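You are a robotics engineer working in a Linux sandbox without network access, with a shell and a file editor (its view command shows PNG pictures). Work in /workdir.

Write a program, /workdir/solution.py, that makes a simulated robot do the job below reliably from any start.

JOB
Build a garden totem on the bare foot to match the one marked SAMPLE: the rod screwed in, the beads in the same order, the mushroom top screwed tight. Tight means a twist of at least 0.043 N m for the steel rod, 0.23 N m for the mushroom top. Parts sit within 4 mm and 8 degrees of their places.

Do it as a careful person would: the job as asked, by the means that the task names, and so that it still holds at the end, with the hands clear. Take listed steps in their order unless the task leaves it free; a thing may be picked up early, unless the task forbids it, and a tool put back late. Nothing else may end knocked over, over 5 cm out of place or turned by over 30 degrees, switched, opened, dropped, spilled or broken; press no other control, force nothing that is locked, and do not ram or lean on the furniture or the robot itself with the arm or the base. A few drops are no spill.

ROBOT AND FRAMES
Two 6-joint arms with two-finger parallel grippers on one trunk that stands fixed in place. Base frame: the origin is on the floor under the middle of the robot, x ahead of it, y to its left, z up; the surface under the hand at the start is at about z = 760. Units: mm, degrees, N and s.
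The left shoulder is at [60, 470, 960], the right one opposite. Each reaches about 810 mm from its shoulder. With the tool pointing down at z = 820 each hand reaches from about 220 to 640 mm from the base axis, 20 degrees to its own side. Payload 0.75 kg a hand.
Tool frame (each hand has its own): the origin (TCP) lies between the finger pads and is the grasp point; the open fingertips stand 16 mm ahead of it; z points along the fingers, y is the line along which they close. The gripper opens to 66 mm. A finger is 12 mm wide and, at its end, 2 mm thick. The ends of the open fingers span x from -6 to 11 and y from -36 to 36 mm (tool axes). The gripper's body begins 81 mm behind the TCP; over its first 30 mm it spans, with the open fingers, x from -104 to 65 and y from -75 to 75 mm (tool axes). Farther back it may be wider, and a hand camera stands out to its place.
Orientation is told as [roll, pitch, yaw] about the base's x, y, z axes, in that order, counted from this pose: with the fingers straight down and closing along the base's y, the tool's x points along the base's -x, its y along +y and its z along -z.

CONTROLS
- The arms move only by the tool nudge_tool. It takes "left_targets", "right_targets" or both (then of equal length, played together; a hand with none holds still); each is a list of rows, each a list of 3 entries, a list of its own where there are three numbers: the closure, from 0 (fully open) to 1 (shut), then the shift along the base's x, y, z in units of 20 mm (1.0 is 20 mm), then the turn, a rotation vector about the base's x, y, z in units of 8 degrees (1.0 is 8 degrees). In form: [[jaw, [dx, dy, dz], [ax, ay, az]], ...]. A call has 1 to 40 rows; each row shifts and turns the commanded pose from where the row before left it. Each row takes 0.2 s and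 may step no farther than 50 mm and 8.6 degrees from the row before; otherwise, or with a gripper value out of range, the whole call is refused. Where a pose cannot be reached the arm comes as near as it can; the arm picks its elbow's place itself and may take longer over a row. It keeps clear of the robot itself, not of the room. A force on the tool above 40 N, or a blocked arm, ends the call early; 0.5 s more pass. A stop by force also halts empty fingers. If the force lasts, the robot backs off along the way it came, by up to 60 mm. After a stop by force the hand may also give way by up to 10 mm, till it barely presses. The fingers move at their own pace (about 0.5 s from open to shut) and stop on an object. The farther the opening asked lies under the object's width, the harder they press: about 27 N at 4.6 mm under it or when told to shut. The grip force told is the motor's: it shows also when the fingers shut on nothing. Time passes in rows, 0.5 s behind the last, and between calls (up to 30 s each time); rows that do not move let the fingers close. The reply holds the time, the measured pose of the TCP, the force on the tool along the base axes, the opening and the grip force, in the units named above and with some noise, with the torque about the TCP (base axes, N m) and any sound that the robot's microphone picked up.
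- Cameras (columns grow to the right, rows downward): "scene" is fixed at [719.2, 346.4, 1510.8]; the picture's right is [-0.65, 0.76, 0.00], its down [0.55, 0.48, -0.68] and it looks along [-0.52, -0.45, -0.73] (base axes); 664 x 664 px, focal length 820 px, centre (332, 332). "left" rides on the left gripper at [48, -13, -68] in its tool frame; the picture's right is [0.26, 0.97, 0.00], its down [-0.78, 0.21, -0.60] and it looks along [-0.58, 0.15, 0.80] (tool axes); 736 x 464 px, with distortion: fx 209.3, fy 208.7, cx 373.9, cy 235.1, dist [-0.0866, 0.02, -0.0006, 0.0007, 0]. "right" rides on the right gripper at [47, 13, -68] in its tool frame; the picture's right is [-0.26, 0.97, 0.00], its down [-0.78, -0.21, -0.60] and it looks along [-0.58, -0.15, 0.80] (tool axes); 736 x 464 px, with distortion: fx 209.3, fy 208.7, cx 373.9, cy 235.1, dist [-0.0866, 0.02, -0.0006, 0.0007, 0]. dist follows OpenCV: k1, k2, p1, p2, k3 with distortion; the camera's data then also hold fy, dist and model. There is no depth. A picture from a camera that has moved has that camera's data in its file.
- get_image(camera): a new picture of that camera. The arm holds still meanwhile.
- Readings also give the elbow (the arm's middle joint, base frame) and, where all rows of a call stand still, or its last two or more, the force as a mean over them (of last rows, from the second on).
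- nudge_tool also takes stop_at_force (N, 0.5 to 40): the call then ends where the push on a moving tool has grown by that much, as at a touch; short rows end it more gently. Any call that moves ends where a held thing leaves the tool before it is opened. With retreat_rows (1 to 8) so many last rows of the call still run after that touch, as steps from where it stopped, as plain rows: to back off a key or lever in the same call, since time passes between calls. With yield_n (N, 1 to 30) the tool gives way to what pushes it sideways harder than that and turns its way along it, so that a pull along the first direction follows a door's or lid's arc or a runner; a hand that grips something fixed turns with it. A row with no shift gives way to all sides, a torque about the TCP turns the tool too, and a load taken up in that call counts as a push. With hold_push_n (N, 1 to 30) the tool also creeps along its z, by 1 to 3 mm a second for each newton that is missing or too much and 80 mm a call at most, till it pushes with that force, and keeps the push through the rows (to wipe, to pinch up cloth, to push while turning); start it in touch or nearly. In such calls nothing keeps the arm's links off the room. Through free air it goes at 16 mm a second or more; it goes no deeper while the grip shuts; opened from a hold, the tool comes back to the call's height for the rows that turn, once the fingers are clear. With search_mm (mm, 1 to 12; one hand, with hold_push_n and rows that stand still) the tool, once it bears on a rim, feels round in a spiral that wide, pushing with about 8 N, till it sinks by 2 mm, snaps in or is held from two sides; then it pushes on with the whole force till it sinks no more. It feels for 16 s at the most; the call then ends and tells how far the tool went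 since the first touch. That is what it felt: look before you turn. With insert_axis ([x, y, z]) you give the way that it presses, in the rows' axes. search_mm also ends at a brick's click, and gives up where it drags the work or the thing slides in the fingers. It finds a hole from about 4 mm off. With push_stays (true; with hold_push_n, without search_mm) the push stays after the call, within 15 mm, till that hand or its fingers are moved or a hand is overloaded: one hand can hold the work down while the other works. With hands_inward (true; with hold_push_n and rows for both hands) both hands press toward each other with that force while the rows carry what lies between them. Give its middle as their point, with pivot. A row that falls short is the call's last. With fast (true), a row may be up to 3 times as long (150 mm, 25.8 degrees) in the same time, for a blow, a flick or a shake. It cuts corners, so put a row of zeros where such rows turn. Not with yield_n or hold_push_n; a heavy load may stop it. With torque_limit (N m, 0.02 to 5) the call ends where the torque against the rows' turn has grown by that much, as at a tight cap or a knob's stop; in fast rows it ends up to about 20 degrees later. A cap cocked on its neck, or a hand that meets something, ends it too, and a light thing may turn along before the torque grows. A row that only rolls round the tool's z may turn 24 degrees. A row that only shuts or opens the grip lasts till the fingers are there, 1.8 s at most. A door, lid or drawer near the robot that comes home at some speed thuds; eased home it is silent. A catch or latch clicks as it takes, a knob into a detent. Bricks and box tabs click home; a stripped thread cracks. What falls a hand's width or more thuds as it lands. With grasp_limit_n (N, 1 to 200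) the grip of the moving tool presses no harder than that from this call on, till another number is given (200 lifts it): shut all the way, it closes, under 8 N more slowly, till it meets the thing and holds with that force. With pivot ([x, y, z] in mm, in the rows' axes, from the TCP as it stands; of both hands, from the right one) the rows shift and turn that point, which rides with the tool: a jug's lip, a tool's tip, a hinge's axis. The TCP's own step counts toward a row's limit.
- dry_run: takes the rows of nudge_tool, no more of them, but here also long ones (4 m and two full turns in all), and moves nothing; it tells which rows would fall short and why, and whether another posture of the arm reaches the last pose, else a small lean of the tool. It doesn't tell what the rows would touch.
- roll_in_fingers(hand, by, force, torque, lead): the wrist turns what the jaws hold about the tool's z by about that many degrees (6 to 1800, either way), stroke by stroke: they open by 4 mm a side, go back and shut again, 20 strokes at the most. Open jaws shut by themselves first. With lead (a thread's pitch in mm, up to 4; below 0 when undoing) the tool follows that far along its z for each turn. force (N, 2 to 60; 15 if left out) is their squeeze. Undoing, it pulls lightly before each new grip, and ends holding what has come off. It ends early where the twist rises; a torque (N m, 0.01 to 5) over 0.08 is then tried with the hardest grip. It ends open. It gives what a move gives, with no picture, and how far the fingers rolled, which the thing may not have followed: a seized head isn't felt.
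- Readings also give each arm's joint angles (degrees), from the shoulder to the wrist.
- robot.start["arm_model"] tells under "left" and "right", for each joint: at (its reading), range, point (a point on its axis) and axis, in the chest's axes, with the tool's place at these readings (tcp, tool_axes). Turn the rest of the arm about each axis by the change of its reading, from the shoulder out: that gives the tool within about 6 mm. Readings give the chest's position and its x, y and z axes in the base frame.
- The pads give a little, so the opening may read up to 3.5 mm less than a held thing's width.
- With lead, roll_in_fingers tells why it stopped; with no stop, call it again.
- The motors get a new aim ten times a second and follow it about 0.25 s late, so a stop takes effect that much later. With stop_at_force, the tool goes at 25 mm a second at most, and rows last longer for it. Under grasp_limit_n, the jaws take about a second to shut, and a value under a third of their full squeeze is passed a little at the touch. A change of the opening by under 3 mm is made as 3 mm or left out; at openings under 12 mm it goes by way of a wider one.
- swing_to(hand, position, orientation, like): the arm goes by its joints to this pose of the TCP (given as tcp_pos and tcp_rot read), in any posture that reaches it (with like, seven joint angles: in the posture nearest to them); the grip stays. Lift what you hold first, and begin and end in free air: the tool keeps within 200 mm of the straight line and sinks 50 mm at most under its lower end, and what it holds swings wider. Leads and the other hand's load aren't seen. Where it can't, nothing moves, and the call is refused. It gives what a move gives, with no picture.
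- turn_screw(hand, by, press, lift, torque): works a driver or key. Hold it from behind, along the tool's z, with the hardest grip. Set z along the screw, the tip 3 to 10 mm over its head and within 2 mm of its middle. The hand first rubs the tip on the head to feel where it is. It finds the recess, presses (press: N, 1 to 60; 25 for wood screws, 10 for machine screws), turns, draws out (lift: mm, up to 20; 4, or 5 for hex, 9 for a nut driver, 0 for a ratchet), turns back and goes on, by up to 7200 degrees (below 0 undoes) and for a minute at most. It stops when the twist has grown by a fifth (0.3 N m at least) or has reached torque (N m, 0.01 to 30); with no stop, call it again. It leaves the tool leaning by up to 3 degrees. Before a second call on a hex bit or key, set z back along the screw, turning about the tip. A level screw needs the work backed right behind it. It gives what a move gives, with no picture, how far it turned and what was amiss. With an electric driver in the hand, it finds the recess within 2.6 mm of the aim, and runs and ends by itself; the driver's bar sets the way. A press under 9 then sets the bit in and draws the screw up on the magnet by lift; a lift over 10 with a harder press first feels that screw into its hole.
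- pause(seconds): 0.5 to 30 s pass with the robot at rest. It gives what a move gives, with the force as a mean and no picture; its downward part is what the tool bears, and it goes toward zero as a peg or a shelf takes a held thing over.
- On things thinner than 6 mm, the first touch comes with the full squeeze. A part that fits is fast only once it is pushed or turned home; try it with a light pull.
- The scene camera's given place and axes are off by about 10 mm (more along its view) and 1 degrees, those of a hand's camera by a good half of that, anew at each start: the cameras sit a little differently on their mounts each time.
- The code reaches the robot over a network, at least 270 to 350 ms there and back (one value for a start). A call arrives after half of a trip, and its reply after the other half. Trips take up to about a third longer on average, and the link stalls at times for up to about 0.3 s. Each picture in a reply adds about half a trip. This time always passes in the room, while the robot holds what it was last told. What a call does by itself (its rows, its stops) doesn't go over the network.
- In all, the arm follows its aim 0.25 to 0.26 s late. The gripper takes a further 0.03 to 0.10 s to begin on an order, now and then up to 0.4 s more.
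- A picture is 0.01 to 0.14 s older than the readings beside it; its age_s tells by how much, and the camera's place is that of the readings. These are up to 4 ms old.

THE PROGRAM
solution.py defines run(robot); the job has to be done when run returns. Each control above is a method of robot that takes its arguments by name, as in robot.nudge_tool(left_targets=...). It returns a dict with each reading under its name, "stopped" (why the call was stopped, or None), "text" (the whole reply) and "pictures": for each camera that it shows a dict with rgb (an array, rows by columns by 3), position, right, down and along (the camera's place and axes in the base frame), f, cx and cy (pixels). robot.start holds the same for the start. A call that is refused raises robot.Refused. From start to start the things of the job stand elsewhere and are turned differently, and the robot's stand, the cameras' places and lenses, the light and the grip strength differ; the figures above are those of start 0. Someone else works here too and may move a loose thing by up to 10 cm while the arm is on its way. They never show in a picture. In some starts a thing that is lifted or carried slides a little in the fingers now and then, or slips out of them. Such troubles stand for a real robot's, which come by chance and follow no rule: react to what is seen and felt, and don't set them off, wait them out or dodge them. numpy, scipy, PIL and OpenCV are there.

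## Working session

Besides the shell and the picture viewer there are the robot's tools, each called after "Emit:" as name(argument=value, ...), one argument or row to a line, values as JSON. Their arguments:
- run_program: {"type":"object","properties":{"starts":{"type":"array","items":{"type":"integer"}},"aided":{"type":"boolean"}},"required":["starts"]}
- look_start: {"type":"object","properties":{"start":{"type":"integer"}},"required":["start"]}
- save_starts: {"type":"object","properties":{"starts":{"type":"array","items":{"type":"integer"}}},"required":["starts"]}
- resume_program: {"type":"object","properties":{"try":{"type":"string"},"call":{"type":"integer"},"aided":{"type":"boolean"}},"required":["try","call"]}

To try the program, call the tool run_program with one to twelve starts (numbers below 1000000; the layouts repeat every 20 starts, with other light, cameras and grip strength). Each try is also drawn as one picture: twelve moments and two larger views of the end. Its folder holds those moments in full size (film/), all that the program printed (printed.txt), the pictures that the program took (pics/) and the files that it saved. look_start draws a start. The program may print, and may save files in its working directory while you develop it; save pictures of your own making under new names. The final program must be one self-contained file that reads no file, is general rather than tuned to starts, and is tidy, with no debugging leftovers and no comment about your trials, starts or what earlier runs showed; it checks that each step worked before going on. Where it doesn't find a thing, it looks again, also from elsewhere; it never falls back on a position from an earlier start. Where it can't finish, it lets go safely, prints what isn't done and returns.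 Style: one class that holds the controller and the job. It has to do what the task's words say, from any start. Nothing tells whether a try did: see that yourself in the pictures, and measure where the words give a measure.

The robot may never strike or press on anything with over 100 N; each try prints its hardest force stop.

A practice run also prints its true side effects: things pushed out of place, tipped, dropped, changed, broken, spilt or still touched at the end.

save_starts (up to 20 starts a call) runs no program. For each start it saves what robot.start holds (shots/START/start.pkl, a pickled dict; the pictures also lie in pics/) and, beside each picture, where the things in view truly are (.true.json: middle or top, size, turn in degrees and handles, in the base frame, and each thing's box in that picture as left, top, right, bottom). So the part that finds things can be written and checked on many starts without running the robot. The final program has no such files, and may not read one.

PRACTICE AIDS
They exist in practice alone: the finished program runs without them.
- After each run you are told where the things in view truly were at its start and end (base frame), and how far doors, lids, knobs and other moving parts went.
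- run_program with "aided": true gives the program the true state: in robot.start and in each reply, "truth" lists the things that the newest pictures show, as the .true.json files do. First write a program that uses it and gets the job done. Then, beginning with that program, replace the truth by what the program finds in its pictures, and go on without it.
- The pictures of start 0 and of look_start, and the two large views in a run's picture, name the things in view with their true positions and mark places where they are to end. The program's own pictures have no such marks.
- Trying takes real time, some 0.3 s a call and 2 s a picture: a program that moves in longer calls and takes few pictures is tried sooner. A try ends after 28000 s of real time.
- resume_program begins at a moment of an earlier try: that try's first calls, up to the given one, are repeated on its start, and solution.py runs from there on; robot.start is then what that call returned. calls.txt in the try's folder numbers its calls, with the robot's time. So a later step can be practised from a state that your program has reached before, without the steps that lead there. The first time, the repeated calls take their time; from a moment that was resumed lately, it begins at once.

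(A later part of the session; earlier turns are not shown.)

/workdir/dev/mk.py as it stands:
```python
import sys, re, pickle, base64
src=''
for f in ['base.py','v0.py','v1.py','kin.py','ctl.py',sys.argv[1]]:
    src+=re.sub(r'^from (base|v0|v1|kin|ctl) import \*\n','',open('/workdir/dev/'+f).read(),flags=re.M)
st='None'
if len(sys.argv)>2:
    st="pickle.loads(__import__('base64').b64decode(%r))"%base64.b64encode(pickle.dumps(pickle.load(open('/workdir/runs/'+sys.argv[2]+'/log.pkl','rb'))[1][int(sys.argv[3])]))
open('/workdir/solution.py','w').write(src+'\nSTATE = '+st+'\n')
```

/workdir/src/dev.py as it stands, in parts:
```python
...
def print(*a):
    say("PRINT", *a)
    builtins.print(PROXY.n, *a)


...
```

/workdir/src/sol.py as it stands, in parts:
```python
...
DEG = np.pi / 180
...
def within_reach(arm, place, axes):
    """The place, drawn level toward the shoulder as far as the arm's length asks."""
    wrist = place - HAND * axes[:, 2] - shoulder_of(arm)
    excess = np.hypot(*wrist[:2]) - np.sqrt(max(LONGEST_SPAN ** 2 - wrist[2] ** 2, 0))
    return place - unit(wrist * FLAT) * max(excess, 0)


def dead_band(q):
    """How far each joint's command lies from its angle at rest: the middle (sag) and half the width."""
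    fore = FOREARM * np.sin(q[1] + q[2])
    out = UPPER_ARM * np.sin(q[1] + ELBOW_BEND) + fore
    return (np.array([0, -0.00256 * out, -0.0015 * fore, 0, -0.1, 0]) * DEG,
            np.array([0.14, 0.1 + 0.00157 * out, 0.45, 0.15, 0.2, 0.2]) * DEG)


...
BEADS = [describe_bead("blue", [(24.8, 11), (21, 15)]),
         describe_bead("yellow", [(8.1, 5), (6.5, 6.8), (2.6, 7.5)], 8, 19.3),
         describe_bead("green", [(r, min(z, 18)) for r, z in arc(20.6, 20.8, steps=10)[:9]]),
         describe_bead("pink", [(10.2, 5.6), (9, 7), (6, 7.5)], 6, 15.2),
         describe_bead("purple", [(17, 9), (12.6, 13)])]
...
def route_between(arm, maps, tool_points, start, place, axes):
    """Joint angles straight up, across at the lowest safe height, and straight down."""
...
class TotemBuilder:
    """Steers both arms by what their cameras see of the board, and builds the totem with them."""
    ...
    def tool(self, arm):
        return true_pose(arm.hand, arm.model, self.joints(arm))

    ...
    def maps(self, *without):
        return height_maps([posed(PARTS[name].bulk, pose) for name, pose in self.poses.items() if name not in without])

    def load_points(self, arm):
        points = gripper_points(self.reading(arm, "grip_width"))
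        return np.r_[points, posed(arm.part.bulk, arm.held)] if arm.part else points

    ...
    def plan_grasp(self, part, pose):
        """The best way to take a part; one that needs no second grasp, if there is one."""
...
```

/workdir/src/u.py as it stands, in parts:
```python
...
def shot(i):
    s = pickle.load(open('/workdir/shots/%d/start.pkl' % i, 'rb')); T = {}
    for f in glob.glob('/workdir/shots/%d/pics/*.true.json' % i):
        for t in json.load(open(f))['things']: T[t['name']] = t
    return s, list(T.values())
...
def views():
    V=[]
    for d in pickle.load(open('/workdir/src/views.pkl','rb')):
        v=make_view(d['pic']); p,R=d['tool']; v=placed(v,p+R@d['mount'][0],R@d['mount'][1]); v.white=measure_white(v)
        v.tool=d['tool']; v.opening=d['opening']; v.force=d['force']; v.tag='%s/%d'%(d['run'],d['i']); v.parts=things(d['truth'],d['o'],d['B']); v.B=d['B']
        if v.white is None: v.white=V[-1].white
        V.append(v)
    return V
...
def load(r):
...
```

```bash
cd /workdir/src; cat dev.py u.py ed.py mk.py t10.py t14.py
```

```text
# ---- development layer: logging only ----
import pickle, time, traceback, builtins
np.set_printoptions(suppress=True, linewidth=250, precision=1)
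LOG = open("log.txt", "w")
STATE = None


class Proxy:
    def __init__(s, robot):
        s.r, s.n, s.truth, s.t, s.start, s.Refused, s.pics = robot, 0, {}, 0.0, robot.start, robot.Refused, 0
        s.note(robot.start)

    def note(s, r):
        for t in r.get("truth", []):
            s.truth[t["name"]] = dict(t, n=s.n)
        s.t = r.get("t", s.t)

    def __getattr__(s, name):
        def call(**kw):
            r = getattr(s.r, name)(**kw)
            s.n += 1
            s.note(r)
            ex = [l for l in r["text"].split("\n") if not l.startswith(("left_", "right_", "chest", "t:", "taken", "left joints", "right joints", "truth"))]
            if ex:
                say("   #", ex)
            return r
        return call


def say(*a):
    builtins.print("%4d %5.0f" % (PROXY.n, PROXY.t), *a, file=LOG, flush=True)


def print(*a):
    say("PRINT", *a)
    builtins.print(PROXY.n, *a)


def brief(x):
    if isinstance(x, Record):
        if hasattr(x, "name"): return x.name
        if hasattr(x, "hand"): return x.hand
        if hasattr(x, "rgb"): return "view"
        if hasattr(x, "sweep"): return "plan(%s %d)" % (x.arm.hand, x.angle / DEG)
        if hasattr(x, "place"): return "pose(%s z%s%s)" % (x.place, x.axes[:, 2].round(2).tolist(), " q%.2f" % x.quality if hasattr(x, "quality") else "")
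        return "rec"
    if isinstance(x, np.ndarray): return str(x) if x.ndim == 1 else "M"
    if isinstance(x, tuple): return "(" + ", ".join(map(brief, x)) + ")"
    if isinstance(x, (float, np.floating)): return "%.2f" % x
    return str(x)


class Dev(TotemBuilder):
    views = []

    def frame(s):
        T = s.robot.truth
        if "totem board" not in T: return None
        if not hasattr(s, "fr"):
            f = T["totem board"]; B = about_z(np.radians(f["yaw"] + 90))
            s.fr = np.array(f["centre"]) * FLAT + B @ [30, 0, 0] + 770 * Z, B
        return s.fr

    def true(s, name):
        t = s.robot.truth.get(name); fr = s.frame()
        return None if not (t and fr) else Record(p=(np.array(t["centre"]) - fr[0]) @ fr[1], tilt=t.get("tilt", 0), yaw=t.get("yaw", 0), age=s.robot.n - t["n"])

    def tell(s, name):
        t = s.true(name)
        return "-" if not t else "%s t%d y%d%s" % (t.p, t.tilt, t.yaw, " (old)" if t.age else "")

    def look(s, arm):
        t0 = time.process_time(); v = super().look(arm); tool = s.tool(arm)
        out = []
        for name, pose in v.found.items():
            t = s.true(name)
            out.append("%s %s t%d/%s q%.2f" % (name[:2], pose.place - t.p if t else pose.place, np.arccos(min(1, pose.axes[2, 2])) / DEG, t.tilt if t else "?", pose.quality))
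        say("  look", arm.hand, "q%.2f" % v.quality, "at", tool.place, "dq", arm.model[:6] / DEG, "foot", s.foot[:2], "cpu %.1f" % (time.process_time() - t0), "|", "; ".join(out))
        if arm.part:
            say("     held", arm.part.name, "est", posed(arm.held.place, tool), "t%d" % (np.arccos(abs((tool.axes @ arm.held.axes)[2, 2])) / DEG), "true", s.tell(arm.part.name), "foot", s.tell("bare totem foot"), "w", s.reading(arm, "grip_width"))
        s.views.append(dict(n=s.robot.n, hand=arm.hand, eye=v.eye, axes=v.axes, white=v.white, quality=v.quality, tool=vars(tool), mount=(arm.mount.eye, arm.mount.axes), lens=(v.focal, v.middle, v.dist),
                            opening=float(s.reading(arm, "grip_width")), part=arm.part and arm.part.name, held=arm.part and vars(arm.held), built=list(s.built), foot=s.foot,
                            truth={k: vars(s.true(k)) for k in s.robot.truth if s.true(k)}, poses={k: vars(p) for k, p in s.poses.items()}))
        return v

    def check_hold(s, arm, view):
        before = arm.held; super().check_hold(arm, view)
        if arm.held is not before:
            say("     hold changed", brief(before), "->", brief(arm.held), "est", posed(arm.held.place, s.tool(arm)))

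    def stroke(s, plan, part, height, force, push):
        y0 = s.true(part.name); r = super().stroke(plan, part, height, force, push); y1 = s.true(part.name)
        say("  stroke h%.1f f%d" % (height, force), "Tz %.2f" % r, "turn", y0 and round((y0.yaw - y1.yaw + 30) % 360 - 30), s.tell(part.name), "foot", s.tell("bare totem foot"), "Fz", s.fz)
        return r

    def sweep(s, plan, orientations, height, free=True):
        r = super().sweep(plan, orientations, height, free)
        if not free: s.fz = s.reading(plan.arm, "wrist_force")
        return r

    def plan_grasp(s, part, pose):
        g = super().plan_grasp(part, pose)
        say("  grasp", part.name, g.arm.hand, "pose", brief(pose), "true", s.tell(part.name), "q", joints_for(g.arm, g.place, g.axes) / DEG, "lean %d" % (upright_grip(part, g.held)[0] / DEG), "lack %.1f" % g.lack)
        return g

    def touch_down(s, arm, axes, offset, depth):
        r = super().touch_down(arm, axes, offset, depth)
        say("  touch", offset, "got %.1f" % r, "end", posed(lower_end(arm.part, arm.held), s.tool(arm)), "F", s.reading(arm, "wrist_force"), "true", s.tell(arm.part.name), "foot", s.tell("bare totem foot"))
        return r

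    def set_jaws(s, arm, opening, force=FULL_GRIP):
        super().set_jaws(arm, opening, force)

    def attempt(s, step, *parts):
        s.saved[s.robot.n] = pickle.dumps(dict(arms=[{**vars(a), "part": a.part and a.part.name, "mount": Record(**{**vars(a.mount), "rgb": None})} for a in s.arms], poses=s.poses, built=s.built, foot=s.foot,
                                               last_spots=s.last_spots, order=[b.name for b in s.order or []], fr=s.frame()))
        say("== STEP", step.__name__, *map(brief, parts))
        return super().attempt(step, *parts)


def traced(name):
    inner = getattr(Dev, name)
    def outer(s, *a, **k):
        try:
            r = inner(s, *a, **k)
        except Exception as e:
            say(" ", name, *map(brief, a), "RAISED", e); raise
        part = next((x for x in a if isinstance(x, Record) and hasattr(x, "name")), None)
        say(" ", name, *map(brief, a), "->", brief(r), "| true " + s.tell(part.name) if part else "")
        return r
    outer.__name__ = name
    setattr(Dev, name, outer)


for _name in ("approach", "pick_up", "sight", "set_down", "let_go", "rise_over", "begin_strokes", "recover", "lock_on", "view_spot"):
    traced(_name)


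def run(robot):
    global PROXY
    PROXY = Proxy(robot)
    b = Dev(PROXY); b.saved = {}
    try:
        if STATE:
            st = pickle.loads(STATE[0]); PROXY.n = STATE[1]
            for a, d in zip(b.arms, st.pop("arms")):
                vars(a).update(d); a.part = a.part and PARTS[a.part]
            vars(b).update(st); b.order = [PARTS[n] for n in b.order]
            steps = b.steps; b.steps = lambda: itertools.islice(steps(), STATE[2], None)
        b.build()
        say("END", *[(n, b.tell(n)) for n in PARTS])
    except Exception:
        say(traceback.format_exc()); builtins.print(traceback.format_exc()[-600:])
    finally:
        pickle.dump((b.views, b.saved), open("views.pkl", "wb"))
from sol import *
import pickle, json, glob, time
np.set_printoptions(suppress=True, linewidth=200, precision=2)
def save(name, im): cv2.imwrite('/workdir/pics/' + name + '.png', im[..., ::-1])
def draw(view, sets, box=None, k=3):
    im = np.clip(view.rgb, 0, 255).astype(np.uint8)
    x0, y0, x1, y1 = box or (0, 0, im.shape[1], im.shape[0])
    im = cv2.copyMakeBorder(im, 300, 300, 300, 300, cv2.BORDER_CONSTANT)
    im = cv2.resize(im[y0+300:y1+300, x0+300:x1+300], None, fx=k, fy=k, interpolation=cv2.INTER_CUBIC)
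    for pts, col in zip(sets, [(0,255,255),(255,0,255),(255,255,255),(0,0,0)]*9):
        for p in pts:
            if np.abs(p).max()<2000: cv2.circle(im, (int(((p[0] - x0 + .5) * k - .5) * 16), int(((p[1] - y0 + .5) * k - .5) * 16)), 16, col, -1, cv2.LINE_AA, 4)
    return im
def sheet(ims, n):
    ims = ims + [ims[0]*0] * (-len(ims) % n)
    return np.vstack([np.hstack(ims[i:i+n]) for i in range(0, len(ims), n)])
def shot(i):
    s = pickle.load(open('/workdir/shots/%d/start.pkl' % i, 'rb')); T = {}
    for f in glob.glob('/workdir/shots/%d/pics/*.true.json' % i):
        for t in json.load(open(f))['things']: T[t['name']] = t
    return s, list(T.values())
NAMES = {'blue bead':'blue','yellow bead':'yellow','green bead':'green','pink bead':'pink','purple bead':'purple','mushroom top':'top','steel rod':'rod'}
def board_of(truth):
    f = [t for t in truth if 'totem board' in t['name']][0]; B = about_z(np.radians(f['yaw'] + 90))
    return np.array(f['centre']) * FLAT + B @ [30, 0, 0] + 770 * Z, B
def things(truth, o, B): return {NAMES[t['name']]: Record(p=(np.array(t['centre']) - o) @ B, tilt=t['tilt'], yaw=t['yaw']) for t in truth if t['name'] in NAMES}
def views():
    V=[]
    for d in pickle.load(open('/workdir/src/views.pkl','rb')):
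        v=make_view(d['pic']); p,R=d['tool']; v=placed(v,p+R@d['mount'][0],R@d['mount'][1]); v.white=measure_white(v)
        v.tool=d['tool']; v.opening=d['opening']; v.force=d['force']; v.tag='%s/%d'%(d['run'],d['i']); v.parts=things(d['truth'],d['o'],d['B']); v.B=d['B']
        if v.white is None: v.white=V[-1].white
        V.append(v)
    return V
def start_views():
    V=[]
    for i in range(20):
        s,T=shot(i); o,B=board_of(T)
        for h in SHOULDER:
            v=relative(make_view(s['pictures'][h]),o,B); v.white=measure_white(v)
            if v.white is None: continue
            x,m=search_board(v)
            x,C,q=fit_board(v,BOARD,x,np.diag(np.r_[[15]*3,[.06]*3,.7,.7,.02]**2))
            if q>.35:
                w=shifted(v,x); p,R=read_pose(s,h); m=relative(make_view(s['pictures'][h]),p,R); m=find_mount(m,66)
                Rt=w.axes@m.axes.T; w.tool=(w.eye-Rt@m.eye,Rt); w.opening=66; w.force=0; w.tag='shot%d%s'%(i,h[0]); w.parts=things(T,o,B); w.B=B; V.append(w)
    return V
K=dict(zip(['blue','yellow','green','pink','purple','top'],BEADS+[TOP]))
def prep(v): sort_colours(v); return v
def all_views(): return [prep(v) for v in views()+pickle.load(open('/workdir/src/sviews.pkl','rb'))]
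def tilt_of(A): return np.degrees(np.arccos(np.clip(A[2,2],-1,1)))
def show_fit(v,part,f,size=300):
    e=outline(part.solids,relative(v,f.place,f.axes),4); c=project(v,f.place); r=int(36/np.linalg.norm(f.place-v.eye)*209*1.2)
    k=max(1,int(round(size/2/r))); b=(int(c[0])-r,int(c[1])-r,int(c[0])+r,int(c[1])+r)
    return cv2.resize(draw(v,[e.pixels],b,k),(size,size))
def label(im,s): cv2.putText(im,s,(2,12),0,.42,(255,255,255),1,cv2.LINE_AA); return im

def run_views(pattern, want=None):
    out=[]
    for d in sorted(glob.glob('/workdir/runs/'+pattern)):
        try: V=pickle.load(open(d+'/views.pkl','rb'))[0]
        except Exception: continue
        for r in V:
            r=Record(**r); r.dir=d; r.tag=d.split('/')[-1].replace('_start','/')+':%d'%r.n
            if want is None or want(r): out.append(r)
    return out
PICS={}
def load(r):
    if r.dir not in PICS:
        V=pickle.load(open(r.dir+'/views.pkl','rb'))[0]; F=sorted([f for f in glob.glob(r.dir+'/pics/*.png')],key=lambda f:int(f.split('/')[-1].split('_')[0]))
        PICS[r.dir]=dict(zip([v['n'] for v in V][::-1],F[::-1]))
    f=PICS[r.dir][r.n]; assert r.hand in f,(f,r.tag)
    v=Record(eye=r.eye,axes=r.axes,focal=r.lens[0],middle=r.lens[1],dist=r.lens[2],rgb=cv2.imread(f)[...,::-1].astype(np.float32),white=r.white,quality=r.quality,tag=r.tag)
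    tool=Record(**r.tool); v.tool=tool; v.carried=[posed(c,tool) for c in finger_corners(r.opening,-45.)]
    sort_colours(v); return v
class Ed:
    def __init__(s,f): s.f='/workdir/src/'+f; s.s=open(s.f).read()
    def rep(s,a,b,n=1):
        assert s.s.count(a)==n,(s.s.count(a),a)
        s.s=s.s.replace(a,b); return s
    def between(s,a,b,new):
        i=s.s.index(a); j=s.s.index(b,i) if b else len(s.s)
        s.s=s.s[:i]+new+s.s[j:]; return s
    def __enter__(s): return s
    def __exit__(s,t,*a):
        if t is None: open(s.f,'w').write(s.s)
import sys, glob
src=''.join(open(f).read() for f in sorted(glob.glob('/workdir/src/[a-z]_*.py')))
open('/workdir/src/sol.py','w').write(src)
if len(sys.argv)>1:
    extra=''.join(open('/workdir/src/'+f).read() for f in sys.argv[1:] if f!='final')
    open('/workdir/solution.py','w').write(src+extra)
from u import *
import sys
class Fake:
    Refused=ValueError
def builder(i):
    s,T=shot(i); o,B=board_of(T); r=Fake(); r.start=s; b=TotemBuilder.__new__(TotemBuilder); b.robot=r; b.reply=s
    b.arms=[Record(hand=h,model=np.r_[np.zeros(6),o,heading(B[:,0])],parked=False,part=None,mount=relative(make_view(s['pictures'][h]),*read_pose(s,h))) for h in SHOULDER]
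    b.foot=np.zeros(3); b.poses={ROD.name: upright_at(HOLDER + Z * ROD_LENGTH / 2)}; b.built=[]; b.order=BEADS; b.last_spots={}
    for k,v in things(T,o,B).items():
        if k=='rod': continue
        p=v.p; ax=Z
        if v.tilt>2:
            d=np.array([p[0]-np.clip(p[0],-110,50),p[1]-np.clip(p[1],-205,205),0]); d=unit(d) if d.any() else X
            if v.tilt>80: d=circle(12)[int(sys.argv[1]) if len(sys.argv)>1 else 0]
            ax=Z*np.cos(v.tilt*DEG)+d*np.sin(v.tilt*DEG)
        b.poses[K[k].name]=Record(place=p,axes=tilt_to(ax))
    return b
def desc(b,arm,A): 
    az=heading(np.cross(A[:,1],Z)); return '%s az%4d l%3d'%(arm.hand[0],wrap(az-heading(-shoulder_of(arm)))/DEG,np.arctan2(A[:,2]@unit(np.cross(A[:,1],Z)),-A[2,2])/DEG)
if __name__=='__main__':
  for i in (13,15,16,18,1,2,3,10):
    b=builder(i); out=[]; t=time.time()
    for part in [ROD]+BEADS+[TOP]:
        try:
            g=b.plan_grasp(part,b.poses[part.name]); del b.poses[part.name]
            pl=b.plan_placing(g.arm,part,g.held,b.maps(*b.built))
            out.append('%s: %s>%s'%(part.name[:2],desc(b,g.arm,g.axes),desc(b,g.arm,pl.axes)[2:] if pl else 'NONE %d'%(upright_grip(part,g.held)[0]/DEG)))
            if not pl:
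                g.arm.part,g.arm.held=part,g.held; p,A=b.plan_setting_down(g.arm); c=p+A@g.held.place; g2=b.plan_grasp(part,upright_at(c*FLAT+Z*part.height/2))
                out.append('DOWN %s %s again %s %s'%(c.round(),desc(b,g.arm,A),desc(b,g2.arm,g2.axes),bool(b.plan_placing(g2.arm,part,g2.held,b.maps(*b.built)))))
        except RuntimeError as e: out.append(str(e).upper())
        b.poses[part.name]=upright_at(Z*b.seat(part)); b.built.append(part.name)
        if part is ROD or part is TOP:
            p=b.plan_strokes(part); out.append('[%s %d]'%(desc(b,p.arm,p.sweep[0]),p.angle/DEG))
    print(i,' | '.join(out),'%.0fs'%(time.time()-t),flush=True)
from u import *
R=run_views('018*',lambda r:r.n<=16 and r.eye[2]>240); ims=[]
for r in R:
    v=load(r); stack=covered_by(v,BOARD[SAMPLE_STACK].corners); o=read_order(v,SAMPLE); hs=[]
    for bead in BEADS:
        px=np.argwhere(stack&v.surely[bead.colour])[:,::-1]
        if len(px)<5: hs.append((len(px),)); continue
        w=rays(v,px.astype(float)); d=np.linalg.norm((SAMPLE-v.eye)[:2])-.7*bead.radius
        hs.append((len(px),int(v.eye[2]+d*np.median(w[:,2]/np.linalg.norm(w[:,:2],axis=1)))))
    print(r.tag,v.eye,bool(o),hs); c=project(v,SAMPLE+95*Z).astype(int)
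    ims.append(label(draw(v,[project(v,BOARD[SAMPLE_STACK].corners)],(c[0]-70,c[1]-100,c[0]+70,c[1]+100),2),r.tag))
save('g1',sheet(ims,5))
```

```bash
cd /workdir/runs; awk '/STEP add mushroom/,0' 018_start0/log.txt | cut -c1-230
```

```text
 328   600 == STEP add mushroom top
 328   600   grasp mushroom top left pose pose([-55.6 202.8  19.4] z[0.0, -0.0, 1.0] q0.59) true [-56. 202.  20.] t0 y-52 q [-52.8  25.5 114.3  38.9  27.  -77.4] lean 24 lack 0.0
 331   608   look left q0.36 at [-56.4 200.7  90.9] dq [-0.2 -0.   0.1  0.8 -0.2  0.5] foot [-0.  -0.2] cpu 0.2 | mu [ 0.7  0.1 -1.4] t0/0 q0.66
 331   608   approach mushroom top -> None | true [-10. 167.  20.] t0 y-51
 331   608   grasp mushroom top left pose pose([ -9.3 167.1  18.6] z[-0.0, 0.0, 1.0] q0.66) true [-10. 167.  20.] t0 y-51 q [-44.1  30.5 104.8  -1.1  19.8   0.1] lean 24 lack 0.0
 334   615   look left q0.40 at [ -9.7 165.9  91.1] dq [-0.3 -0.1  0.   1.   0.   0.3] foot [-0.  -0.2] cpu 0.2 | mu [-0.2 -0.  -0.8] t0/0 q0.67
 336   617   look left q0.39 at [-11.4 168.5  49.5] dq [-0.3 -0.1  0.   1.2  0.1  0.3] foot [-0.1 -0.1] cpu 0.2 | mu [-0.2 -0.1  0.1] t0/0 q0.61
 338   619   look left q0.38 at [ -9.3 167.7  26.4] dq [-0.2 -0.1 -0.   1.1  0.1  0.3] foot [-0.1 -0.1] cpu 0.2 | mu [0.2 0.4 0. ] t0/0 q0.47
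 338   619   approach mushroom top -> pose([-10.  167.6  25.8] z[0.3, -0.3, -0.91]) | true [-10. 167.  20.] t0 y-51
 340   624   pick_up mushroom top -> left | true [ -9. 170.  59.] t1 y-51
 342   629   look left q0.48 at [ -0.4   1.1 207.9] dq [-0.2 -0.1 -0.   1.   0.1  0.5] foot [ 0.1 -0.2] cpu 0.1 | 
 342   629      held mushroom top est [ -0.5   1.3 201.5] t0 true [ -1.   1. 202.] t0 y-61 foot [ 0.  0. 15.] t0 y-89 w 48.6
 342   629      hold changed pose([ 2.9 -0.   5.7] z[-0.42, -0.0, -0.91]) -> pose([1.8 0.2 4.5] z[-0.41, -0.02, -0.91] q0.44) est [ -0.    1.  203.1]
 344   631   look left q0.48 at [  1.1   0.7 188.5] dq [-0.2 -0.  -0.   0.9  0.1  0.5] foot [ 0.1 -0.2] cpu 0.1 | 
 344   631      held mushroom top est [  1.4   0.7 183.7] t1 true [  1.   1. 183.] t1 y-61 foot [ 0.  0. 15.] t0 y-89 w 48.6
 354   644   touch [0. 0. 0.] got 6.4 end [  0.8  -0.7 157.6] F [ 6.4 -9.6 -2.6] true [  0.   0. 177.] t0 y-61 foot [ 0.  0. 15.] t0 y-89
 356   647   let_go left 231.00 -> None 
 357   647   look left q0.51 at [ -0.6  -1.  229.3] dq [-0.2 -0.  -0.   0.9  0.1  0.5] foot [ 0.1 -0.2] cpu 0.2 | 
 357   647   sight view mushroom top pose([  0.1  -0.2 174. ] z[0.0, 0.0, 1.0]) [0.7 0.7 4. ] -> pose([  1.   -0.7 176. ] z[0.0, -0.01, 1.0] q0.63) | true [  0.   0. 176.] t0 y-61
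 357   647 == STEP tighten_top
 361   660   look right q0.49 at [ -8.3  -4.1 212.2] dq [-0.2  0.3 -0.4  3.  -2.   2.6] foot [-0.1 -0.3] cpu 0.1 | 
 361   660   sight view mushroom top pose([ -0.1  -0.3 174. ] z[0.0, 0.0, 1.0]) [0.7 0.7 4. ] -> pose([  0.7   0.1 176. ] z[0.0, -0.0, 1.0] q0.68) | true [  0.   0. 176.] t0 y-61
 361   660   rise_over plan(right 112) mushroom top -> 4.46 | true [  0.   0. 176.] t0 y-61
 364   665   look right q0.53 at [ -0.   -0.2 163.1] dq [-0.2  0.2 -0.4  3.  -1.9  2.7] foot [ 0.1 -0.1] cpu 0.1 | 
 366   670   look right q0.55 at [  1.7  -1.1 161.6] dq [-0.2  0.2 -0.5  3.  -1.7  2.5] foot [-0.1 -0.2] cpu 0.1 | 
 367   675   begin_strokes plan(right 112) 174.16 -> 0.01 
 374   690   stroke h174.2 f14 Tz 0.10 turn 110 [  0.   0. 176.] t0 y-171 foot [ 0.  0. 15.] t0 y-90 Fz [-7.  -9.3  0.3]
 381   705   stroke h173.8 f14 Tz 0.09 turn 112 [  0.   0. 176.] t0 y77 foot [ 0.  0. 15.] t0 y-90 Fz [ -7.6 -10.3   1.9]
 388   719   stroke h173.4 f14 Tz 0.04 turn 111 [  0.   1. 175.] t0 y-34 foot [ 0.  1. 15.] t0 y-91 Fz [ -7.5 -10.    1.9]
 395   734   stroke h173.0 f14 Tz 0.12 turn 111 [  0.   1. 175.] t0 y-145 foot [ 0.  1. 15.] t0 y-91 Fz [ -8.1 -10.9   2.4]
 402   749   stroke h172.6 f14 Tz 0.10 turn 111 [  0.   1. 175.] t0 y104 foot [ 0.  1. 15.] t0 y-91 Fz [ -8.7 -11.1   2.1]
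 409   764   stroke h172.2 f14 Tz 0.11 turn 111 [  0.   1. 174.] t0 y-7 foot [ 0.  1. 15.] t0 y-91 Fz [ -7.6 -10.1   0.9]
 416   778   stroke h171.8 f14 Tz 0.14 turn 111 [  1.   0. 174.] t0 y-118 foot [ 1.  0. 15.] t0 y-91 Fz [-5.9 -9.4  0.3]
 423   793   stroke h171.4 f14 Tz 0.10 turn 111 [  1.   0. 173.] t0 y131 foot [ 1.  0. 15.] t0 y-91 Fz [-5.9 -8.3  0.8]
 430   807   stroke h171.1 f14 Tz 0.07 turn 112 [  1.   0. 173.] t0 y19 foot [ 1.  0. 15.] t0 y-91 Fz [ -6.4 -10.7   0.7]
 437   822   stroke h170.7 f14 Tz 0.09 turn 110 [  0.   0. 173.] t0 y-91 foot [ 0.  0. 15.] t0 y-91 Fz [ -6.  -10.3  -0.2]
 444   837   stroke h170.3 f14 Tz 0.07 turn 110 [  0.   0. 172.] t0 y159 foot [ 0.  0. 15.] t0 y-91 Fz [-6.5 -8.   0.1]
 451   851   stroke h169.9 f14 Tz 0.10 turn 110 [  0.   0. 172.] t0 y49 foot [ 0.  0. 15.] t0 y-91 Fz [ -6.5 -10.5  -0.8]
 458   866   stroke h169.7 f14 Tz 0.22 turn 110 [  0.   0. 172.] t0 y-61 foot [ 0.  0. 15.] t0 y-91 Fz [-5.8 -9.3 -0.7]
 465   880   stroke h169.7 f17 Tz 0.59 turn 100 [  0.   0. 172.] t0 y-161 foot [ 0.  0. 15.] t0 y-91 Fz [ -6.  -10.4  -0.6]
 470   893   stroke h169.7 f17 Tz 0.36 turn 18 [  0.   0. 171.] t0 y-179 foot [ 0.  0. 15.] t0 y-91 Fz [ -7.6 -11.9   0.8]
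 473   898   look right q0.47 at [ -1.2  -0.3 227.5] dq [-0.2  0.3 -0.5  3.  -1.9  2.6] foot [-0.4  0.2] cpu 0.1 | 
 473   898   sight view mushroom top pose([ -0.4   0.2 174. ] z[0.0, 0.0, 1.0]) [0.7 0.7 4. ] -> pose([  0.8   0.4 170.8] z[0.01, -0.01, 1.0] q0.71) | true [  0.   0. 171.] t0 y-179
 473   898   rise_over plan(right 112) mushroom top -> 0.00 | true [  0.   0. 171.] t0 y-179
 473   898 == STEP withdraw
 474   904 END ('blue bead', '[-1.  0. 45.] t0 y72') ('yellow bead', '[ 1.  0. 68.] t0 y-103') ('green bead', '[ 0.  1. 93.] t0 y75') ('pink bead', '[  0.   1. 119.] t0 y-129') ('purple bead', '[  1.   0. 139.] t0 y-102') ('mushro
```

```bash
cd /workdir/runs; for s in 0 2 7; do echo "--- $s"; grep -E "STEP|PRINT|RAISED|touch|hold changed|approach|rise_over|END" 018_start$s/log.txt | cut -c1-200; done
```

```text
--- 0
   0     0 == STEP find_board
   6     8 == STEP read_sample
  11    24 == STEP add steel rod
  19    40   approach steel rod -> pose([ -9.1 -84.2 129.3] z[0.24, 0.2, -0.95]) | true [-10. -85.  72.] t0 y-90
  23    45      hold changed pose([18.3 -0.  53.6] z[-0.31, 0.0, -0.95]) -> pose([18.9 -0.1 54.1] z[-0.33, -0.0, -0.94] q0.67) est [ -3.5  -1.3 116.1]
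  30    55   touch [-6.7  6.   0. ] got 1.1 end [-5.4  7.7 28.9] F [-0.7 -1.1  7.2] true [ -5.   8. 102.] t1 y-83 foot [ 0.  0. 15.] t0 y-90
  41    68   touch [0. 0. 0.] got 3.3 end [ 0.9  1.4 26.7] F [ 3.3  3.  11.5] true [  2.   1. 100.] t1 y-84 foot [ 0.  0. 16.] t1 y-90
  44    71 == STEP tighten_rod
  47    76   rise_over plan(right 239) steel rod -> 2.58 | true [ 0.  0. 99.] t0 y-84
  76   145   rise_over plan(right 239) steel rod -> 1.72 | true [ 0.  0. 95.] t0 y156
 113   220   rise_over plan(right 239) steel rod -> 1.99 | true [ 0.  0. 92.] t0 y-86
 157   307   rise_over plan(right 239) steel rod -> 0.00 | true [ 0.  0. 92.] t0 y-113
 177   349 == STEP add blue bead
 187   371   approach blue bead -> pose([-117.9   -5.2   22.2] z[0.18, -0.38, -0.91]) | true [-120.   -6.   15.] t0 y60
 203   395   touch [0. 0. 0.] got 9.9 end [  0.4   0.1 154.1] F [ 10.7 -13.8   0.6] true [ -1.   0. 169.] t0 y70 foot [-1. -1. 15.] t0 y-90
 207   402 == STEP add yellow bead
 216   417   approach yellow bead -> pose([-118.7 -102.    21.1] z[0.18, -0.5, -0.85]) | true [-119. -103.    8.] t0 y-118
 229   436   touch [0. 0. 0.] got 11.0 end [  0.2  -0.6 153. ] F [  8.  -10.8   0.6] true [ -1.   0. 161.] t0 y-103 foot [-1. -1. 15.] t0 y-90
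 233   444 == STEP add green bead
 251   476   approach green bead -> pose([ 58.5 -99.2  25.6] z[0.1, -0.14, -0.98]) | true [ 58. -97.  18.] t0 y-23
 268   501   touch [0. 0. 0.] got 26.5 end [  1.    1.8 137.5] F [3.4 2.  5.6] true [  0.   1. 160.] t7 y79 foot [ 1.  1. 15.] t0 y-89
 272   508 == STEP add pink bead
 284   531   approach pink bead -> pose([-120.   280.2   10.8] z[-0.18, -0.38, -0.91]) | true [-121.  281.   -2.] t0 y177
 296   552   touch [0. 0. 0.] got 11.0 end [  1.4  -0.2 153. ] F [  7.7 -10.   -0.1] true [  0.   1. 163.] t0 y-127 foot [ 0.  0. 15.] t0 y-89
 300   558 == STEP add purple bead
 307   570   approach purple bead -> pose([ 25.1 117.4  20.9] z[0.3, -0.3, -0.91]) | true [ 25. 116.  13.] t0 y-89
 324   594   touch [0. 0. 0.] got 13.3 end [ -0.6   0.5 150.7] F [-2.9  1.8  1.5] true [ -1.   0. 160.] t1 y-100 foot [ 0.  0. 15.] t0 y-89
 328   600 == STEP add mushroom top
 331   608   approach mushroom top -> None | true [-10. 167.  20.] t0 y-51
 338   619   approach mushroom top -> pose([-10.  167.6  25.8] z[0.3, -0.3, -0.91]) | true [-10. 167.  20.] t0 y-51
 342   629      hold changed pose([ 2.9 -0.   5.7] z[-0.42, -0.0, -0.91]) -> pose([1.8 0.2 4.5] z[-0.41, -0.02, -0.91] q0.44) est [ -0.    1.  203.1]
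 354   644   touch [0. 0. 0.] got 6.4 end [  0.8  -0.7 157.6] F [ 6.4 -9.6 -2.6] true [  0.   0. 177.] t0 y-61 foot [ 0.  0. 15.] t0 y-89
 357   647 == STEP tighten_top
 361   660   rise_over plan(right 112) mushroom top -> 4.46 | true [  0.   0. 176.] t0 y-61
 473   898   rise_over plan(right 112) mushroom top -> 0.00 | true [  0.   0. 171.] t0 y-179
 473   898 == STEP withdraw
 474   904 END ('blue bead', '[-1.  0. 45.] t0 y72') ('yellow bead', '[ 1.  0. 68.] t0 y-103') ('green bead', '[ 0.  1. 93.] t0 y75') ('pink bead', '[  0.   1. 119.] t0 y-129') ('purple bead', '[  1. 
--- 2
   0     0 == STEP find_board
   6     8 == STEP read_sample
  13    30 == STEP add steel rod
  20    43   approach steel rod -> pose([ -9.3 -85.7 129.4] z[0.24, -0.34, -0.91]) | true [-10. -85.  72.] t0 y-90
  24    50      hold changed pose([24. -0. 53.] z[-0.42, -0.0, -0.91]) -> pose([25.4 -0.4 52.8] z[-0.46, 0.01, -0.89] q0.52) est [ -2.6   1.7 119.4]
  33    62   touch [6.9 5.7 0. ] got 2.4 end [ 8.9  3.7 27.6] F [ 0.1 -0.5  5.8] true [ 11.   2. 102.] t1 y-89 foot [ 0.  0. 15.] t0 y-90
  44    76   touch [0. 0. 0.] got 2.1 end [ 3.  -1.5 27.9] F [0.1 0.6 6.4] true [  5.  -3. 102.] t1 y-91 foot [ 0.  0. 15.] t0 y-90
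  55    89   touch [0. 0. 0.] got 2.3 end [ 3.3 -2.6 27.7] F [ 1.3 -2.   7.9] true [  5.  -3. 102.] t1 y-92 foot [ 0.  0. 15.] t0 y-90
  64   100   touch [1.5 0.  0. ] got 1.9 end [ 5.  -2.6 28.1] F [ 0.7 -0.5  5.4] true [  6.  -3. 102.] t1 y-93 foot [ 0.  0. 15.] t0 y-90
  73   111   touch [-1.5  0.   0. ] got 4.5 end [-0.3 -1.  25.5] F [-2.7  2.4  5.1] true [  1.  -2. 100.] t1 y-94 foot [ 0.  0. 16.] t1 y-90
  76   114 == STEP tighten_rod
  79   119   rise_over plan(left 239) steel rod -> 5.03 | true [ 0.  0. 99.] t0 y-94
 123   223   rise_over plan(left 239) steel rod -> 1.25 | true [ 0.  0. 93.] t0 y145
 140   260 PRINT Trouble: stopped in row 14 (left hand): the held thing left the tool; the commanded pose is now the measured one
 146   271   rise_over plan(left 239) steel rod -> 1.54 | true [ 0. -1. 92.] t0 y-95
 181   345   rise_over plan(left 239) steel rod -> 0.52 | true [ 1. -1. 92.] t0 y-94
 206   396 PRINT Trouble: stopped in row 8 (left hand): the held thing left the tool; the commanded pose is now the measured one
 212   404   rise_over plan(left 239) steel rod -> 0.43 | true [ 0. -1. 92.] t0 y-94
 236   457 == STEP add blue bead
 243   472   approach blue bead -> pose([-112.7  -16.4   22.1] z[0.09, -0.16, -0.98]) | true [-113.  -15.   15.] t0 y23
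 256   492   touch [0. 0. 0.] got 13.0 end [  0.4  -0.6 151. ] F [ 1.5 -1.3  2.6] true [  0.  -2. 167.] t0 y33 foot [ 1. -1. 15.] t0 y-91
 260   499 == STEP add yellow bead
 267   512   approach yellow bead -> pose([-120.2  106.6   18.5] z[-0.0, -0.0, -1.0]) | true [-121.  108.    8.] t0 y34
 280   535   touch [0. 0. 0.] got 11.7 end [  0.2  -0.3 152.3] F [0.6 0.  4.3] true [  1.  -2. 160.] t0 y39 foot [ 1. -1. 15.] t0 y-91
 284   542 == STEP add green bead
 291   554   approach green bead -> pose([-119.6 -191.9   26.4] z[0.15, -0.4, -0.9]) | true [-119. -193.   18.] t0 y-90
 306   577   touch [0. 0. 0.] got 12.1 end [  0.9   0.9 151.9] F [ 1.5 -0.8  2.9] true [  1.   0. 171.] t0 y-70 foot [ 1. -1. 15.] t0 y-91
 310   584 == STEP add pink bead
 317   596   approach pink bead -> pose([-24.1 224.6  18.5] z[-0.0, -0.0, -1.0]) | true [-26. 225.   8.] t0 y165
 331   620   touch [0. 0. 0.] got 13.0 end [ -0.2   0.  151. ] F [ 1.8 -1.9  3.1] true [  0.  -2. 158.] t0 y140 foot [ 1. -1. 15.] t0 y-91
 335   625 == STEP add purple bead
 338   632   approach purple bead -> None | true [  19. -115.   13.] t0 y-171
 346   650   approach purple bead -> pose([  15.5 -110.1   19. ] z[0.24, -0.24, -0.94]) | true [  19. -115.   13.] t0 y-171
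 360   677   touch [0. 0. 0.] got 12.3 end [ -0.    0.4 151.7] F [ 3.8 -3.7  4.1] true [  0.  -1. 165.] t1 y48 foot [ 1. -1. 15.] t0 y-91
 364   682 == STEP add mushroom top
 372   697   approach mushroom top -> pose([79.  81.6 24.7] z[0.06, -0.16, -0.99]) | true [78. 82. 20.] t0 y75
 384   715   touch [0. 0. 0.] got 6.6 end [  1.5  -1.  157.4] F [ 3.2 -3.1 12.8] true [  1.  -1. 176.] t0 y95 foot [ 0. -1. 15.] t0 y-91
 387   718 == STEP tighten_top
 390   722   rise_over plan(left 239) mushroom top -> 4.78 | true [  0.  -1. 176.] t0 y95
 456   870   rise_over plan(left 239) mushroom top -> 0.00 | true [  1.  -1. 171.] t0 y-43
 456   870 == STEP withdraw
 457   875 END ('blue bead', '[ 0. -1. 45.] t0 y32') ('yellow bead', '[ 0. -1. 68.] t0 y38') ('green bead', '[ 0.  0. 93.] t0 y-70') ('pink bead', '[  0.  -1. 119.] t0 y139') ('purple bead', '[  0.   
--- 7
   0     0 == STEP find_board
   6     8 == STEP read_sample
  13    26 PRINT Trouble: the sample's beads can't be made out
  21    38 == STEP add steel rod
  28    47   approach steel rod -> pose([-10.4 -84.3 128.9] z[0.34, -0.41, -0.85]) | true [-10. -85.  72.] t0 y-90
  32    54      hold changed pose([28.3 -0.  48.6] z[-0.53, 0.0, -0.85]) -> pose([29.6 -0.2 48.2] z[-0.57, 0.01, -0.82] q0.60) est [ -1.    0.5 111.7]
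  39    63   touch [6.  6.7 0. ] got 2.1 end [ 8.1  4.5 27.9] F [ 5.6 -4.3  8.2] true [ 10.   3. 102.] t0 y-84 foot [ 0.  0. 15.] t0 y-90
  50    76   touch [0. 0. 0.] got 4.1 end [ 0.   0.1 25.9] F [-3.3  4.1  3.1] true [  3.  -1. 100.] t1 y-83 foot [ 1. -1. 16.] t1 y-90
  53    80 == STEP tighten_rod
  56    84   rise_over plan(left 112) steel rod -> 5.91 | true [ 1. -1. 99.] t0 y-84
 146   335   rise_over plan(left 112) steel rod -> 0.00 | true [ 0.  0. 92.] t0 y-85
 168   395 == STEP add blue bead
 175   408   approach blue bead -> pose([-124.1 -114.8   22.7] z[0.21, -0.37, -0.91]) | true [-123. -115.   15.] t0 y-94
 192   432   touch [0. 0. 0.] got 10.7 end [ -0.1   0.1 153.3] F [ 1.5 -1.8  2.5] true [  1.  -1. 169.] t1 y-76 foot [ 0.  0. 15.] t0 y-91
 196   439 == STEP add yellow bead
 203   450   approach yellow bead -> pose([ 29.6 105.6  20.8] z[0.41, -0.11, -0.91]) | true [ 30. 105.   8.] t0 y-90
 207   459      hold changed pose([ 6.   0.  11.8] z[-0.42, 0.0, -0.91]) -> pose([ 3.8  0.1 10.5] z[-0.43, 0.0, -0.9] q0.53) est [ -0.4  -2.9 193.1]
 218   473   touch [0. 0. 0.] got 10.9 end [  0.4   0.1 153.1] F [ 12.2 -10.4   0.6] true [  1.  -1. 161.] t0 y-117 foot [ 0.  0. 15.] t0 y-91
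 222   480 == STEP add green bead
 226   494   approach green bead -> None | true [-109.   -4.   18.] t0 y-88
 234   512   approach green bead -> pose([-109.8   -3.7   26. ] z[0.27, -0.33, -0.9]) | true [-109.   -4.   18.] t0 y-88
 238   521      hold changed pose([3.  0.  5.8] z[-0.42, 0.0, -0.91]) -> pose([1.6 0.4 5.3] z[-0.39, 0.06, -0.92] q0.29) est [  0.9  -1.3 203.7]
 249   535   touch [0. 0. 0.] got 8.3 end [  0.7  -0.2 155.7] F [ 8.1 -8.4  0.3] true [ -1.   0. 174.] t2 y-83 foot [ 0.  0. 15.] t0 y-91
 253   542 == STEP add pink bead
 260   555   approach pink bead -> pose([ 24.7 292.9  10.8] z[0.32, -0.27, -0.91]) | true [ 25. 291.  -2.] t0 y26
 276   579   touch [0. 0. 0.] got 10.5 end [  0.4   0.4 153.5] F [ 5.1 -4.8 -1.9] true [  0.   0. 162.] t0 y25 foot [ 0.  0. 15.] t0 y-91
 280   585 == STEP add purple bead
 288   599   approach purple bead -> pose([-127.1  107.    20.9] z[0.42, -0.07, -0.9]) | true [-126.  106.   13.] t0 y-176
 300   619   touch [0. 0. 0.] got 13.3 end [  0.8   1.3 150.7] F [-0.1  0.2  2.2] true [  1.   0. 164.] t0 y152 foot [ 0.  0. 15.] t0 y-91
 304   624 == STEP add mushroom top
 311   636   approach mushroom top -> pose([-51.   96.6  26.6] z[0.33, -0.27, -0.9]) | true [-50.  96.  20.] t0 y-84
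 326   659   touch [0. 0. 0.] got 1.0 end [  1.3  -0.6 163. ] F [ 12.3 -11.6   4.7] true [  2.  -2. 182.] t1 y-86 foot [ 0.  0. 15.] t0 y-91
 335   670   touch [0. 0. 0.] got 1.6 end [  0.6  -0.7 162.4] F [ 8.4 -8.   4.2] true [  1.  -2. 182.] t0 y-86 foot [ 0.  0. 15.] t0 y-91
 341   677   touch [1.6 0.  0. ] got 0.3 end [  3.4  -2.6 163.7] F [-4.8  4.5  5.5] true [  4.  -4. 183.] t3 y-86 foot [ 0. -1. 15.] t0 y-91
 349   686   touch [-1.6  0.   0. ] got 5.8 end [  0.1   0.  158.2] F [ 6.8 -5.9  0.3] true [  1.  -1. 177.] t4 y-86 foot [ 0. -1. 15.] t0 y-91
 352   690 == STEP tighten_top
 355   694   rise_over plan(left 112) mushroom top -> 5.00 | true [  0.  -1. 176.] t0 y-86
 430   909   rise_over plan(left 112) mushroom top -> 0.80 | true [  0.   0. 171.] t0 y144
 430   909 == STEP withdraw
 431   915 END ('blue bead', '[ 1.  0. 45.] t0 y-76') ('yellow bead', '[ 0. -1. 68.] t0 y-117') ('green bead', '[ 0.  0. 93.] t0 y-83') ('pink bead', '[  1.   0. 119.] t0 y25') ('purple bead', '[  1. 
```

```bash
cd /workdir/runs; awk '/STEP add green/,/STEP add pink/' 018_start0/log.txt | cut -c1-260; sed -n '255,272p' 018_start0/calls.txt | cut -c1-250
```

```text
 233   444 == STEP add green bead
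 233   444   grasp green bead right pose pose([ 59.3 -95.8  17.9] z[-0.0, 0.0, 1.0] q0.46) true [ 59. -96.  18.] t0 y-23 q [ 41.7  49.7  63.3 -14.   70.5  97.2] lean 10 lack 0.0
 237   458   look right q0.44 at [ 58.7 -97.6  80.3] dq [-0.4  0.4 -0.8  3.4 -1.6  2.3] foot [-0.3 -0.4] cpu 0.2 | gr [ 0.2 -0.3 -0.8] t0/0 q0.58
 239   461   look right q0.37 at [  52.2 -105.1   30. ] dq [-0.4  0.3 -0.7  3.3 -1.6  2.3] foot [-0. -0.] cpu 0.2 | gr [ 0.8 -0.7  0.1] t0/0 q0.47
 246   469   look right q0.30 at [ 60.7 -97.1  18.8] dq [-0.3  0.2 -0.6  3.3 -1.7  2.3] foot [-0.1 -0.2] cpu 0.5 | gr [ 0.5 -0.8  0.1] t0/0 q0.44
 251   476   approach green bead -> pose([ 58.5 -99.2  25.6] z[0.1, -0.14, -0.98]) | true [ 58. -97.  18.] t0 y-23
 253   479   pick_up green bead -> right | true [  55. -100.   37.] t1 y-23
 255   485   look right q0.47 at [ -3.2  -2.8 183.8] dq [-0.3  0.3 -0.5  3.1 -1.9  2.5] foot [-0.6 -0.3] cpu 0.3 | pi [ 0.1  1.  -0.6] t0/0 q0.64; mu [ 0.5  0.9 -0.6] t0/0 q0.71
 255   485      held green bead est [ -4.3  -4.  183.3] t1 true [ -5.  -4. 184.] t2 y80 foot [-1.  0. 15.] t0 y-90 w 38.8
 257   487   look right q0.45 at [ -3.8  -2.4 171.6] dq [-0.3  0.3 -0.5  3.1 -1.9  2.5] foot [-0.6 -0.3] cpu 0.4 | pi [ 0.   1.8 -0.7] t0/0 q0.71; mu [ 0.6  1.4 -0.6] t0/0 q0.71
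 257   487      held green bead est [ -4.8  -3.7 171.2] t1 true [ -6.  -5. 174.] t24 y80 foot [-1.  0. 15.] t0 y-90 w 37.7
 268   501   touch [0. 0. 0.] got 26.5 end [  1.    1.8 137.5] F [3.4 2.  5.6] true [  0.   1. 160.] t7 y79 foot [ 1.  1. 15.] t0 y-89
 271   508   let_go right 199.00 -> None 
 272   508   look right q0.51 at [  0.3  -0.  170.2] dq [-0.3  0.3 -0.5  3.  -1.9  2.6] foot [ 0.  -0.6] cpu 0.4 | pi [-0.3  0.5 -0.7] t0/0 q0.67; pu [ 0.2 -0.1 -0. ] t0/0 q0.55; mu [ 0.4  0.8 -0.6] t0/0 q0.59
 272   508   sight view green bead pose([ 0.  -0.6 93. ] z[0.0, 0.0, 1.0]) [0.7 0.7 4. ] -> pose([-0.2  0.4 92.7] z[-0.01, -0.0, 1.0] q0.55) | true [ 0.  1. 93.] t0 y78
 272   508 == STEP add pink bead
255 485.2 s get_image
256 487.0 s nudge_tool
257 487.3 s get_image
258 489.0 s nudge_tool
259 490.2 s nudge_tool
260 491.5 s nudge_tool
261 492.7 s nudge_tool
262 493.9 s nudge_tool
263 495.1 s nudge_tool
264 496.3 s nudge_tool
265 497.5 s nudge_tool
266 498.8 s nudge_tool
267 500.0 s nudge_tool
268 501.2 s nudge_tool
269 503.8 s nudge_tool
270 505.0 s nudge_tool
271 507.6 s nudge_tool
272 507.9 s get_image
```

```bash
cd /workdir/src; sed -i 's/r.n<=16 and r.eye\[2\]>240/r.n<=21 and r.eye[2]>200 and r.eye[1]<0/' t14.py; python3 mk.py; python3 t14.py
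```

```text
018/0:9 [-129.61 -278.92  229.63] False [(827, 42), (1169, 77), (669, 97), (941, 124), (621, 143)]
018/0:11 [ -46.98 -353.42  232.6 ] True [(879, 41), (1177, 77), (654, 96), (950, 124), (631, 143)]
018/0:14 [ -73.12 -118.28  245.72] False [(898, 39), (2180, 82), (1006, 95), (2690, 128), (2233, 145)]
018/0:16 [ -71.69 -118.84  207.25] False [(1477, 42), (3460, 80), (2197, 97), (4589, 126), (4607, 144)]
018/2:9 [-74.17 -23.42 232.38] False [(610, 45), (1120, 77), (587, 98), (774, 126), (545, 145)]
018/2:11 [-138.83 -109.46  228.52] False [(609, 45), (1221, 78), (649, 98), (909, 126), (598, 144)]
018/2:16 [-60.09 -37.36 233.71] False [(548, 43), (1034, 79), (545, 97), (383, 128), (163, 146)]
018/7:9 [-86.4  -40.66 231.98] False [(656, 44), (1181, 78), (625, 97), (833, 126), (577, 144)]
018/7:11 [-117.79  -75.61  229.88] False [(665, 44), (1188, 78), (648, 97), (858, 125), (614, 144)]
018/7:13 [-46.86 -16.62 232.51] False [(597, 46), (1202, 77), (645, 97), (942, 125), (623, 144)]
018/7:17 [-86.95 -42.32 229.44] False [(678, 44), (1210, 77), (644, 97), (888, 126), (606, 144)]
018/7:19 [-118.56  -75.32  230.04] False [(680, 43), (1166, 78), (651, 98), (913, 125), (613, 144)]
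018/7:21 [-45.7  -15.36 229.89] True [(564, 47), (1215, 77), (638, 97), (947, 125), (620, 144)]
```

```bash
cd /workdir/src; cat > t15.py <<'E'
from u import *
V,S=pickle.load(open('/workdir/runs/018_start0/views.pkl','rb'))
print(list(S))
st=pickle.loads(S[233])
s,T=shot(0)
class Fake:
    Refused=ValueError; start=s
b=TotemBuilder(Fake())
for a,d in zip(b.arms,st.pop('arms')): vars(a).update(d)
vars(b).update(st); b.order=BEADS
Q={a.hand:a.command-dead_band(a.command)[0] for a in b.arms}
b.joints=lambda a:Q[a.hand]
print({a.hand:(a.parked,a.command/DEG, a.trim/DEG) for a in b.arms})
g=b.plan_grasp(BEADS[2],b.poses['green bead']); arm=g.arm
r=route_between(arm,b.maps(),b.load_points(arm),b.tool(arm),within_reach(arm,g.place+65*g.way,g.axes),g.axes)
print(np.array(r)/DEG)
for j in s['arm_model']['right']['joints'] if isinstance(s['arm_model']['right'],dict) and 'joints' in s['arm_model']['right'] else [s['arm_model']['right']]: print(j)
E
python3 t15.py; sed -n '233,240p' ../runs/018_start0/calls.txt; ls ../runs/018_start0
```

```text
[0, 6, 11, 44, 177, 207, 233, 272, 300, 328, 357, 473]
{'left': (False, array([-54.44,  34.77,  57.59,  -1.32,  52.74,  -0.02]), array([[ 0.12,  0.03,  0.17,  0.03,  0.07,  0.1 ],
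       [-0.12, -0.03, -0.17, -0.03, -0.07, -0.1 ]])), 'right': (True, array([ -0.3 , -26.52, 106.53,   0.25,  99.29,   0.07]), array([[ 0.07,  0.48,  1.07,  0.13,  1.41, -0.1 ],
       [-0.07, -0.48, -1.07, -0.13, -1.41,  0.1 ]]))}
[[ -0.3  -25.97 106.98   0.25  99.39   0.07]
 [  1.8  -22.53 103.54  -0.43  99.52   4.64]
 [  3.91 -19.09 100.1   -1.11  99.64   9.2 ]
 [  6.01 -15.65  96.66  -1.79  99.77  13.77]
 [  8.11 -12.21  93.22  -2.47  99.89  18.34]
 [ 10.21  -8.77  89.78  -3.15 100.01  22.91]
 [ 12.31  -5.33  86.34  -3.83 100.14  27.47]
 [ 14.41  -1.89  82.9   -4.51 100.26  32.04]
 [ 16.51   1.56  79.45  -5.19 100.39  36.61]
 [ 18.61   5.    76.01  -5.87 100.51  41.18]
 [ 20.71   8.44  72.57  -6.55 100.64  45.74]
 [ 22.81  11.88  69.13  -7.23 100.76  50.31]
 [ 24.91  15.32  65.69  -7.91 100.89  54.88]
 [ 27.01  18.76  62.25  -8.59 101.01  59.45]
 [ 29.12  22.2   58.81  -9.27 101.14  64.01]
 [ 31.22  25.64  55.37  -9.95 101.26  68.58]
 [ 33.32  29.08  51.93 -10.63 101.38  73.15]
 [ 35.42  32.53  48.49 -11.31 101.51  77.71]
 [ 37.52  35.97  45.05 -11.99 101.63  82.28]
 [ 39.62  39.41  41.61 -12.67 101.76  86.85]
 [ 41.72  42.85  38.17 -13.35 101.88  91.42]
 [ 41.72  41.89  44.08 -13.24  97.01  92.3 ]
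 [ 41.72  41.64  48.67 -13.2   92.74  93.05]
 [ 41.72  41.87  52.37 -13.21  88.86  93.74]
 [ 41.72  42.49  55.4  -13.26  85.28  94.38]
 [ 41.72  43.42  57.87 -13.35  81.93  94.99]
 [ 41.72  44.63  59.85 -13.47  78.79  95.57]]
{'at': [50.32, 8.24, 0.0, 69.96, -0.08, 102.66, 50.07], 'range': [[-175.0, 175.0], [-104.0, 70.0], [0.0, 0.0], [2.0, 178.0], [-175.0, 175.0], [-105.0, 126.0], [-175.0, 175.0]], 'point': [[60.0, -470.0, -48.0], [60.0, -470.0, 0.0], [60.0, -470.0, 0.0], [125.1, -391.5, 288.4], [250.1, -240.9, 329.3], [312.6, -165.5, 349.7], [311.7, -166.8, 245.0]], 'axis': [[0.0, 0.0, 1.0], [-0.7696, 0.6385, 0.0], [0.0, 0.0, 0.0], [-0.7696, 0.6385, 0.0], [0.625, 0.7534, 0.2045], [-0.7695, 0.6387, -0.0013], [-0.0086, -0.0124, -0.9999]], 'slides': [False, False, False, False, False, False, False], 'tcp': [310.9, -168.0, 150.0], 'tool_axes': [[-1.0, -0.0032, 0.0078], [-0.0033, 0.9999, -0.0124], [-0.0078, -0.0124, -0.9999]]}
233 443.9 s get_image
234 446.8 s nudge_tool
235 451.9 s nudge_tool
236 458.4 s nudge_tool
237 458.7 s get_image
238 460.7 s nudge_tool
239 461.0 s get_image
240 462.6 s nudge_tool
calls.txt
film
film.png
log.txt
pics
printed.txt
solution.py
views.pkl
```

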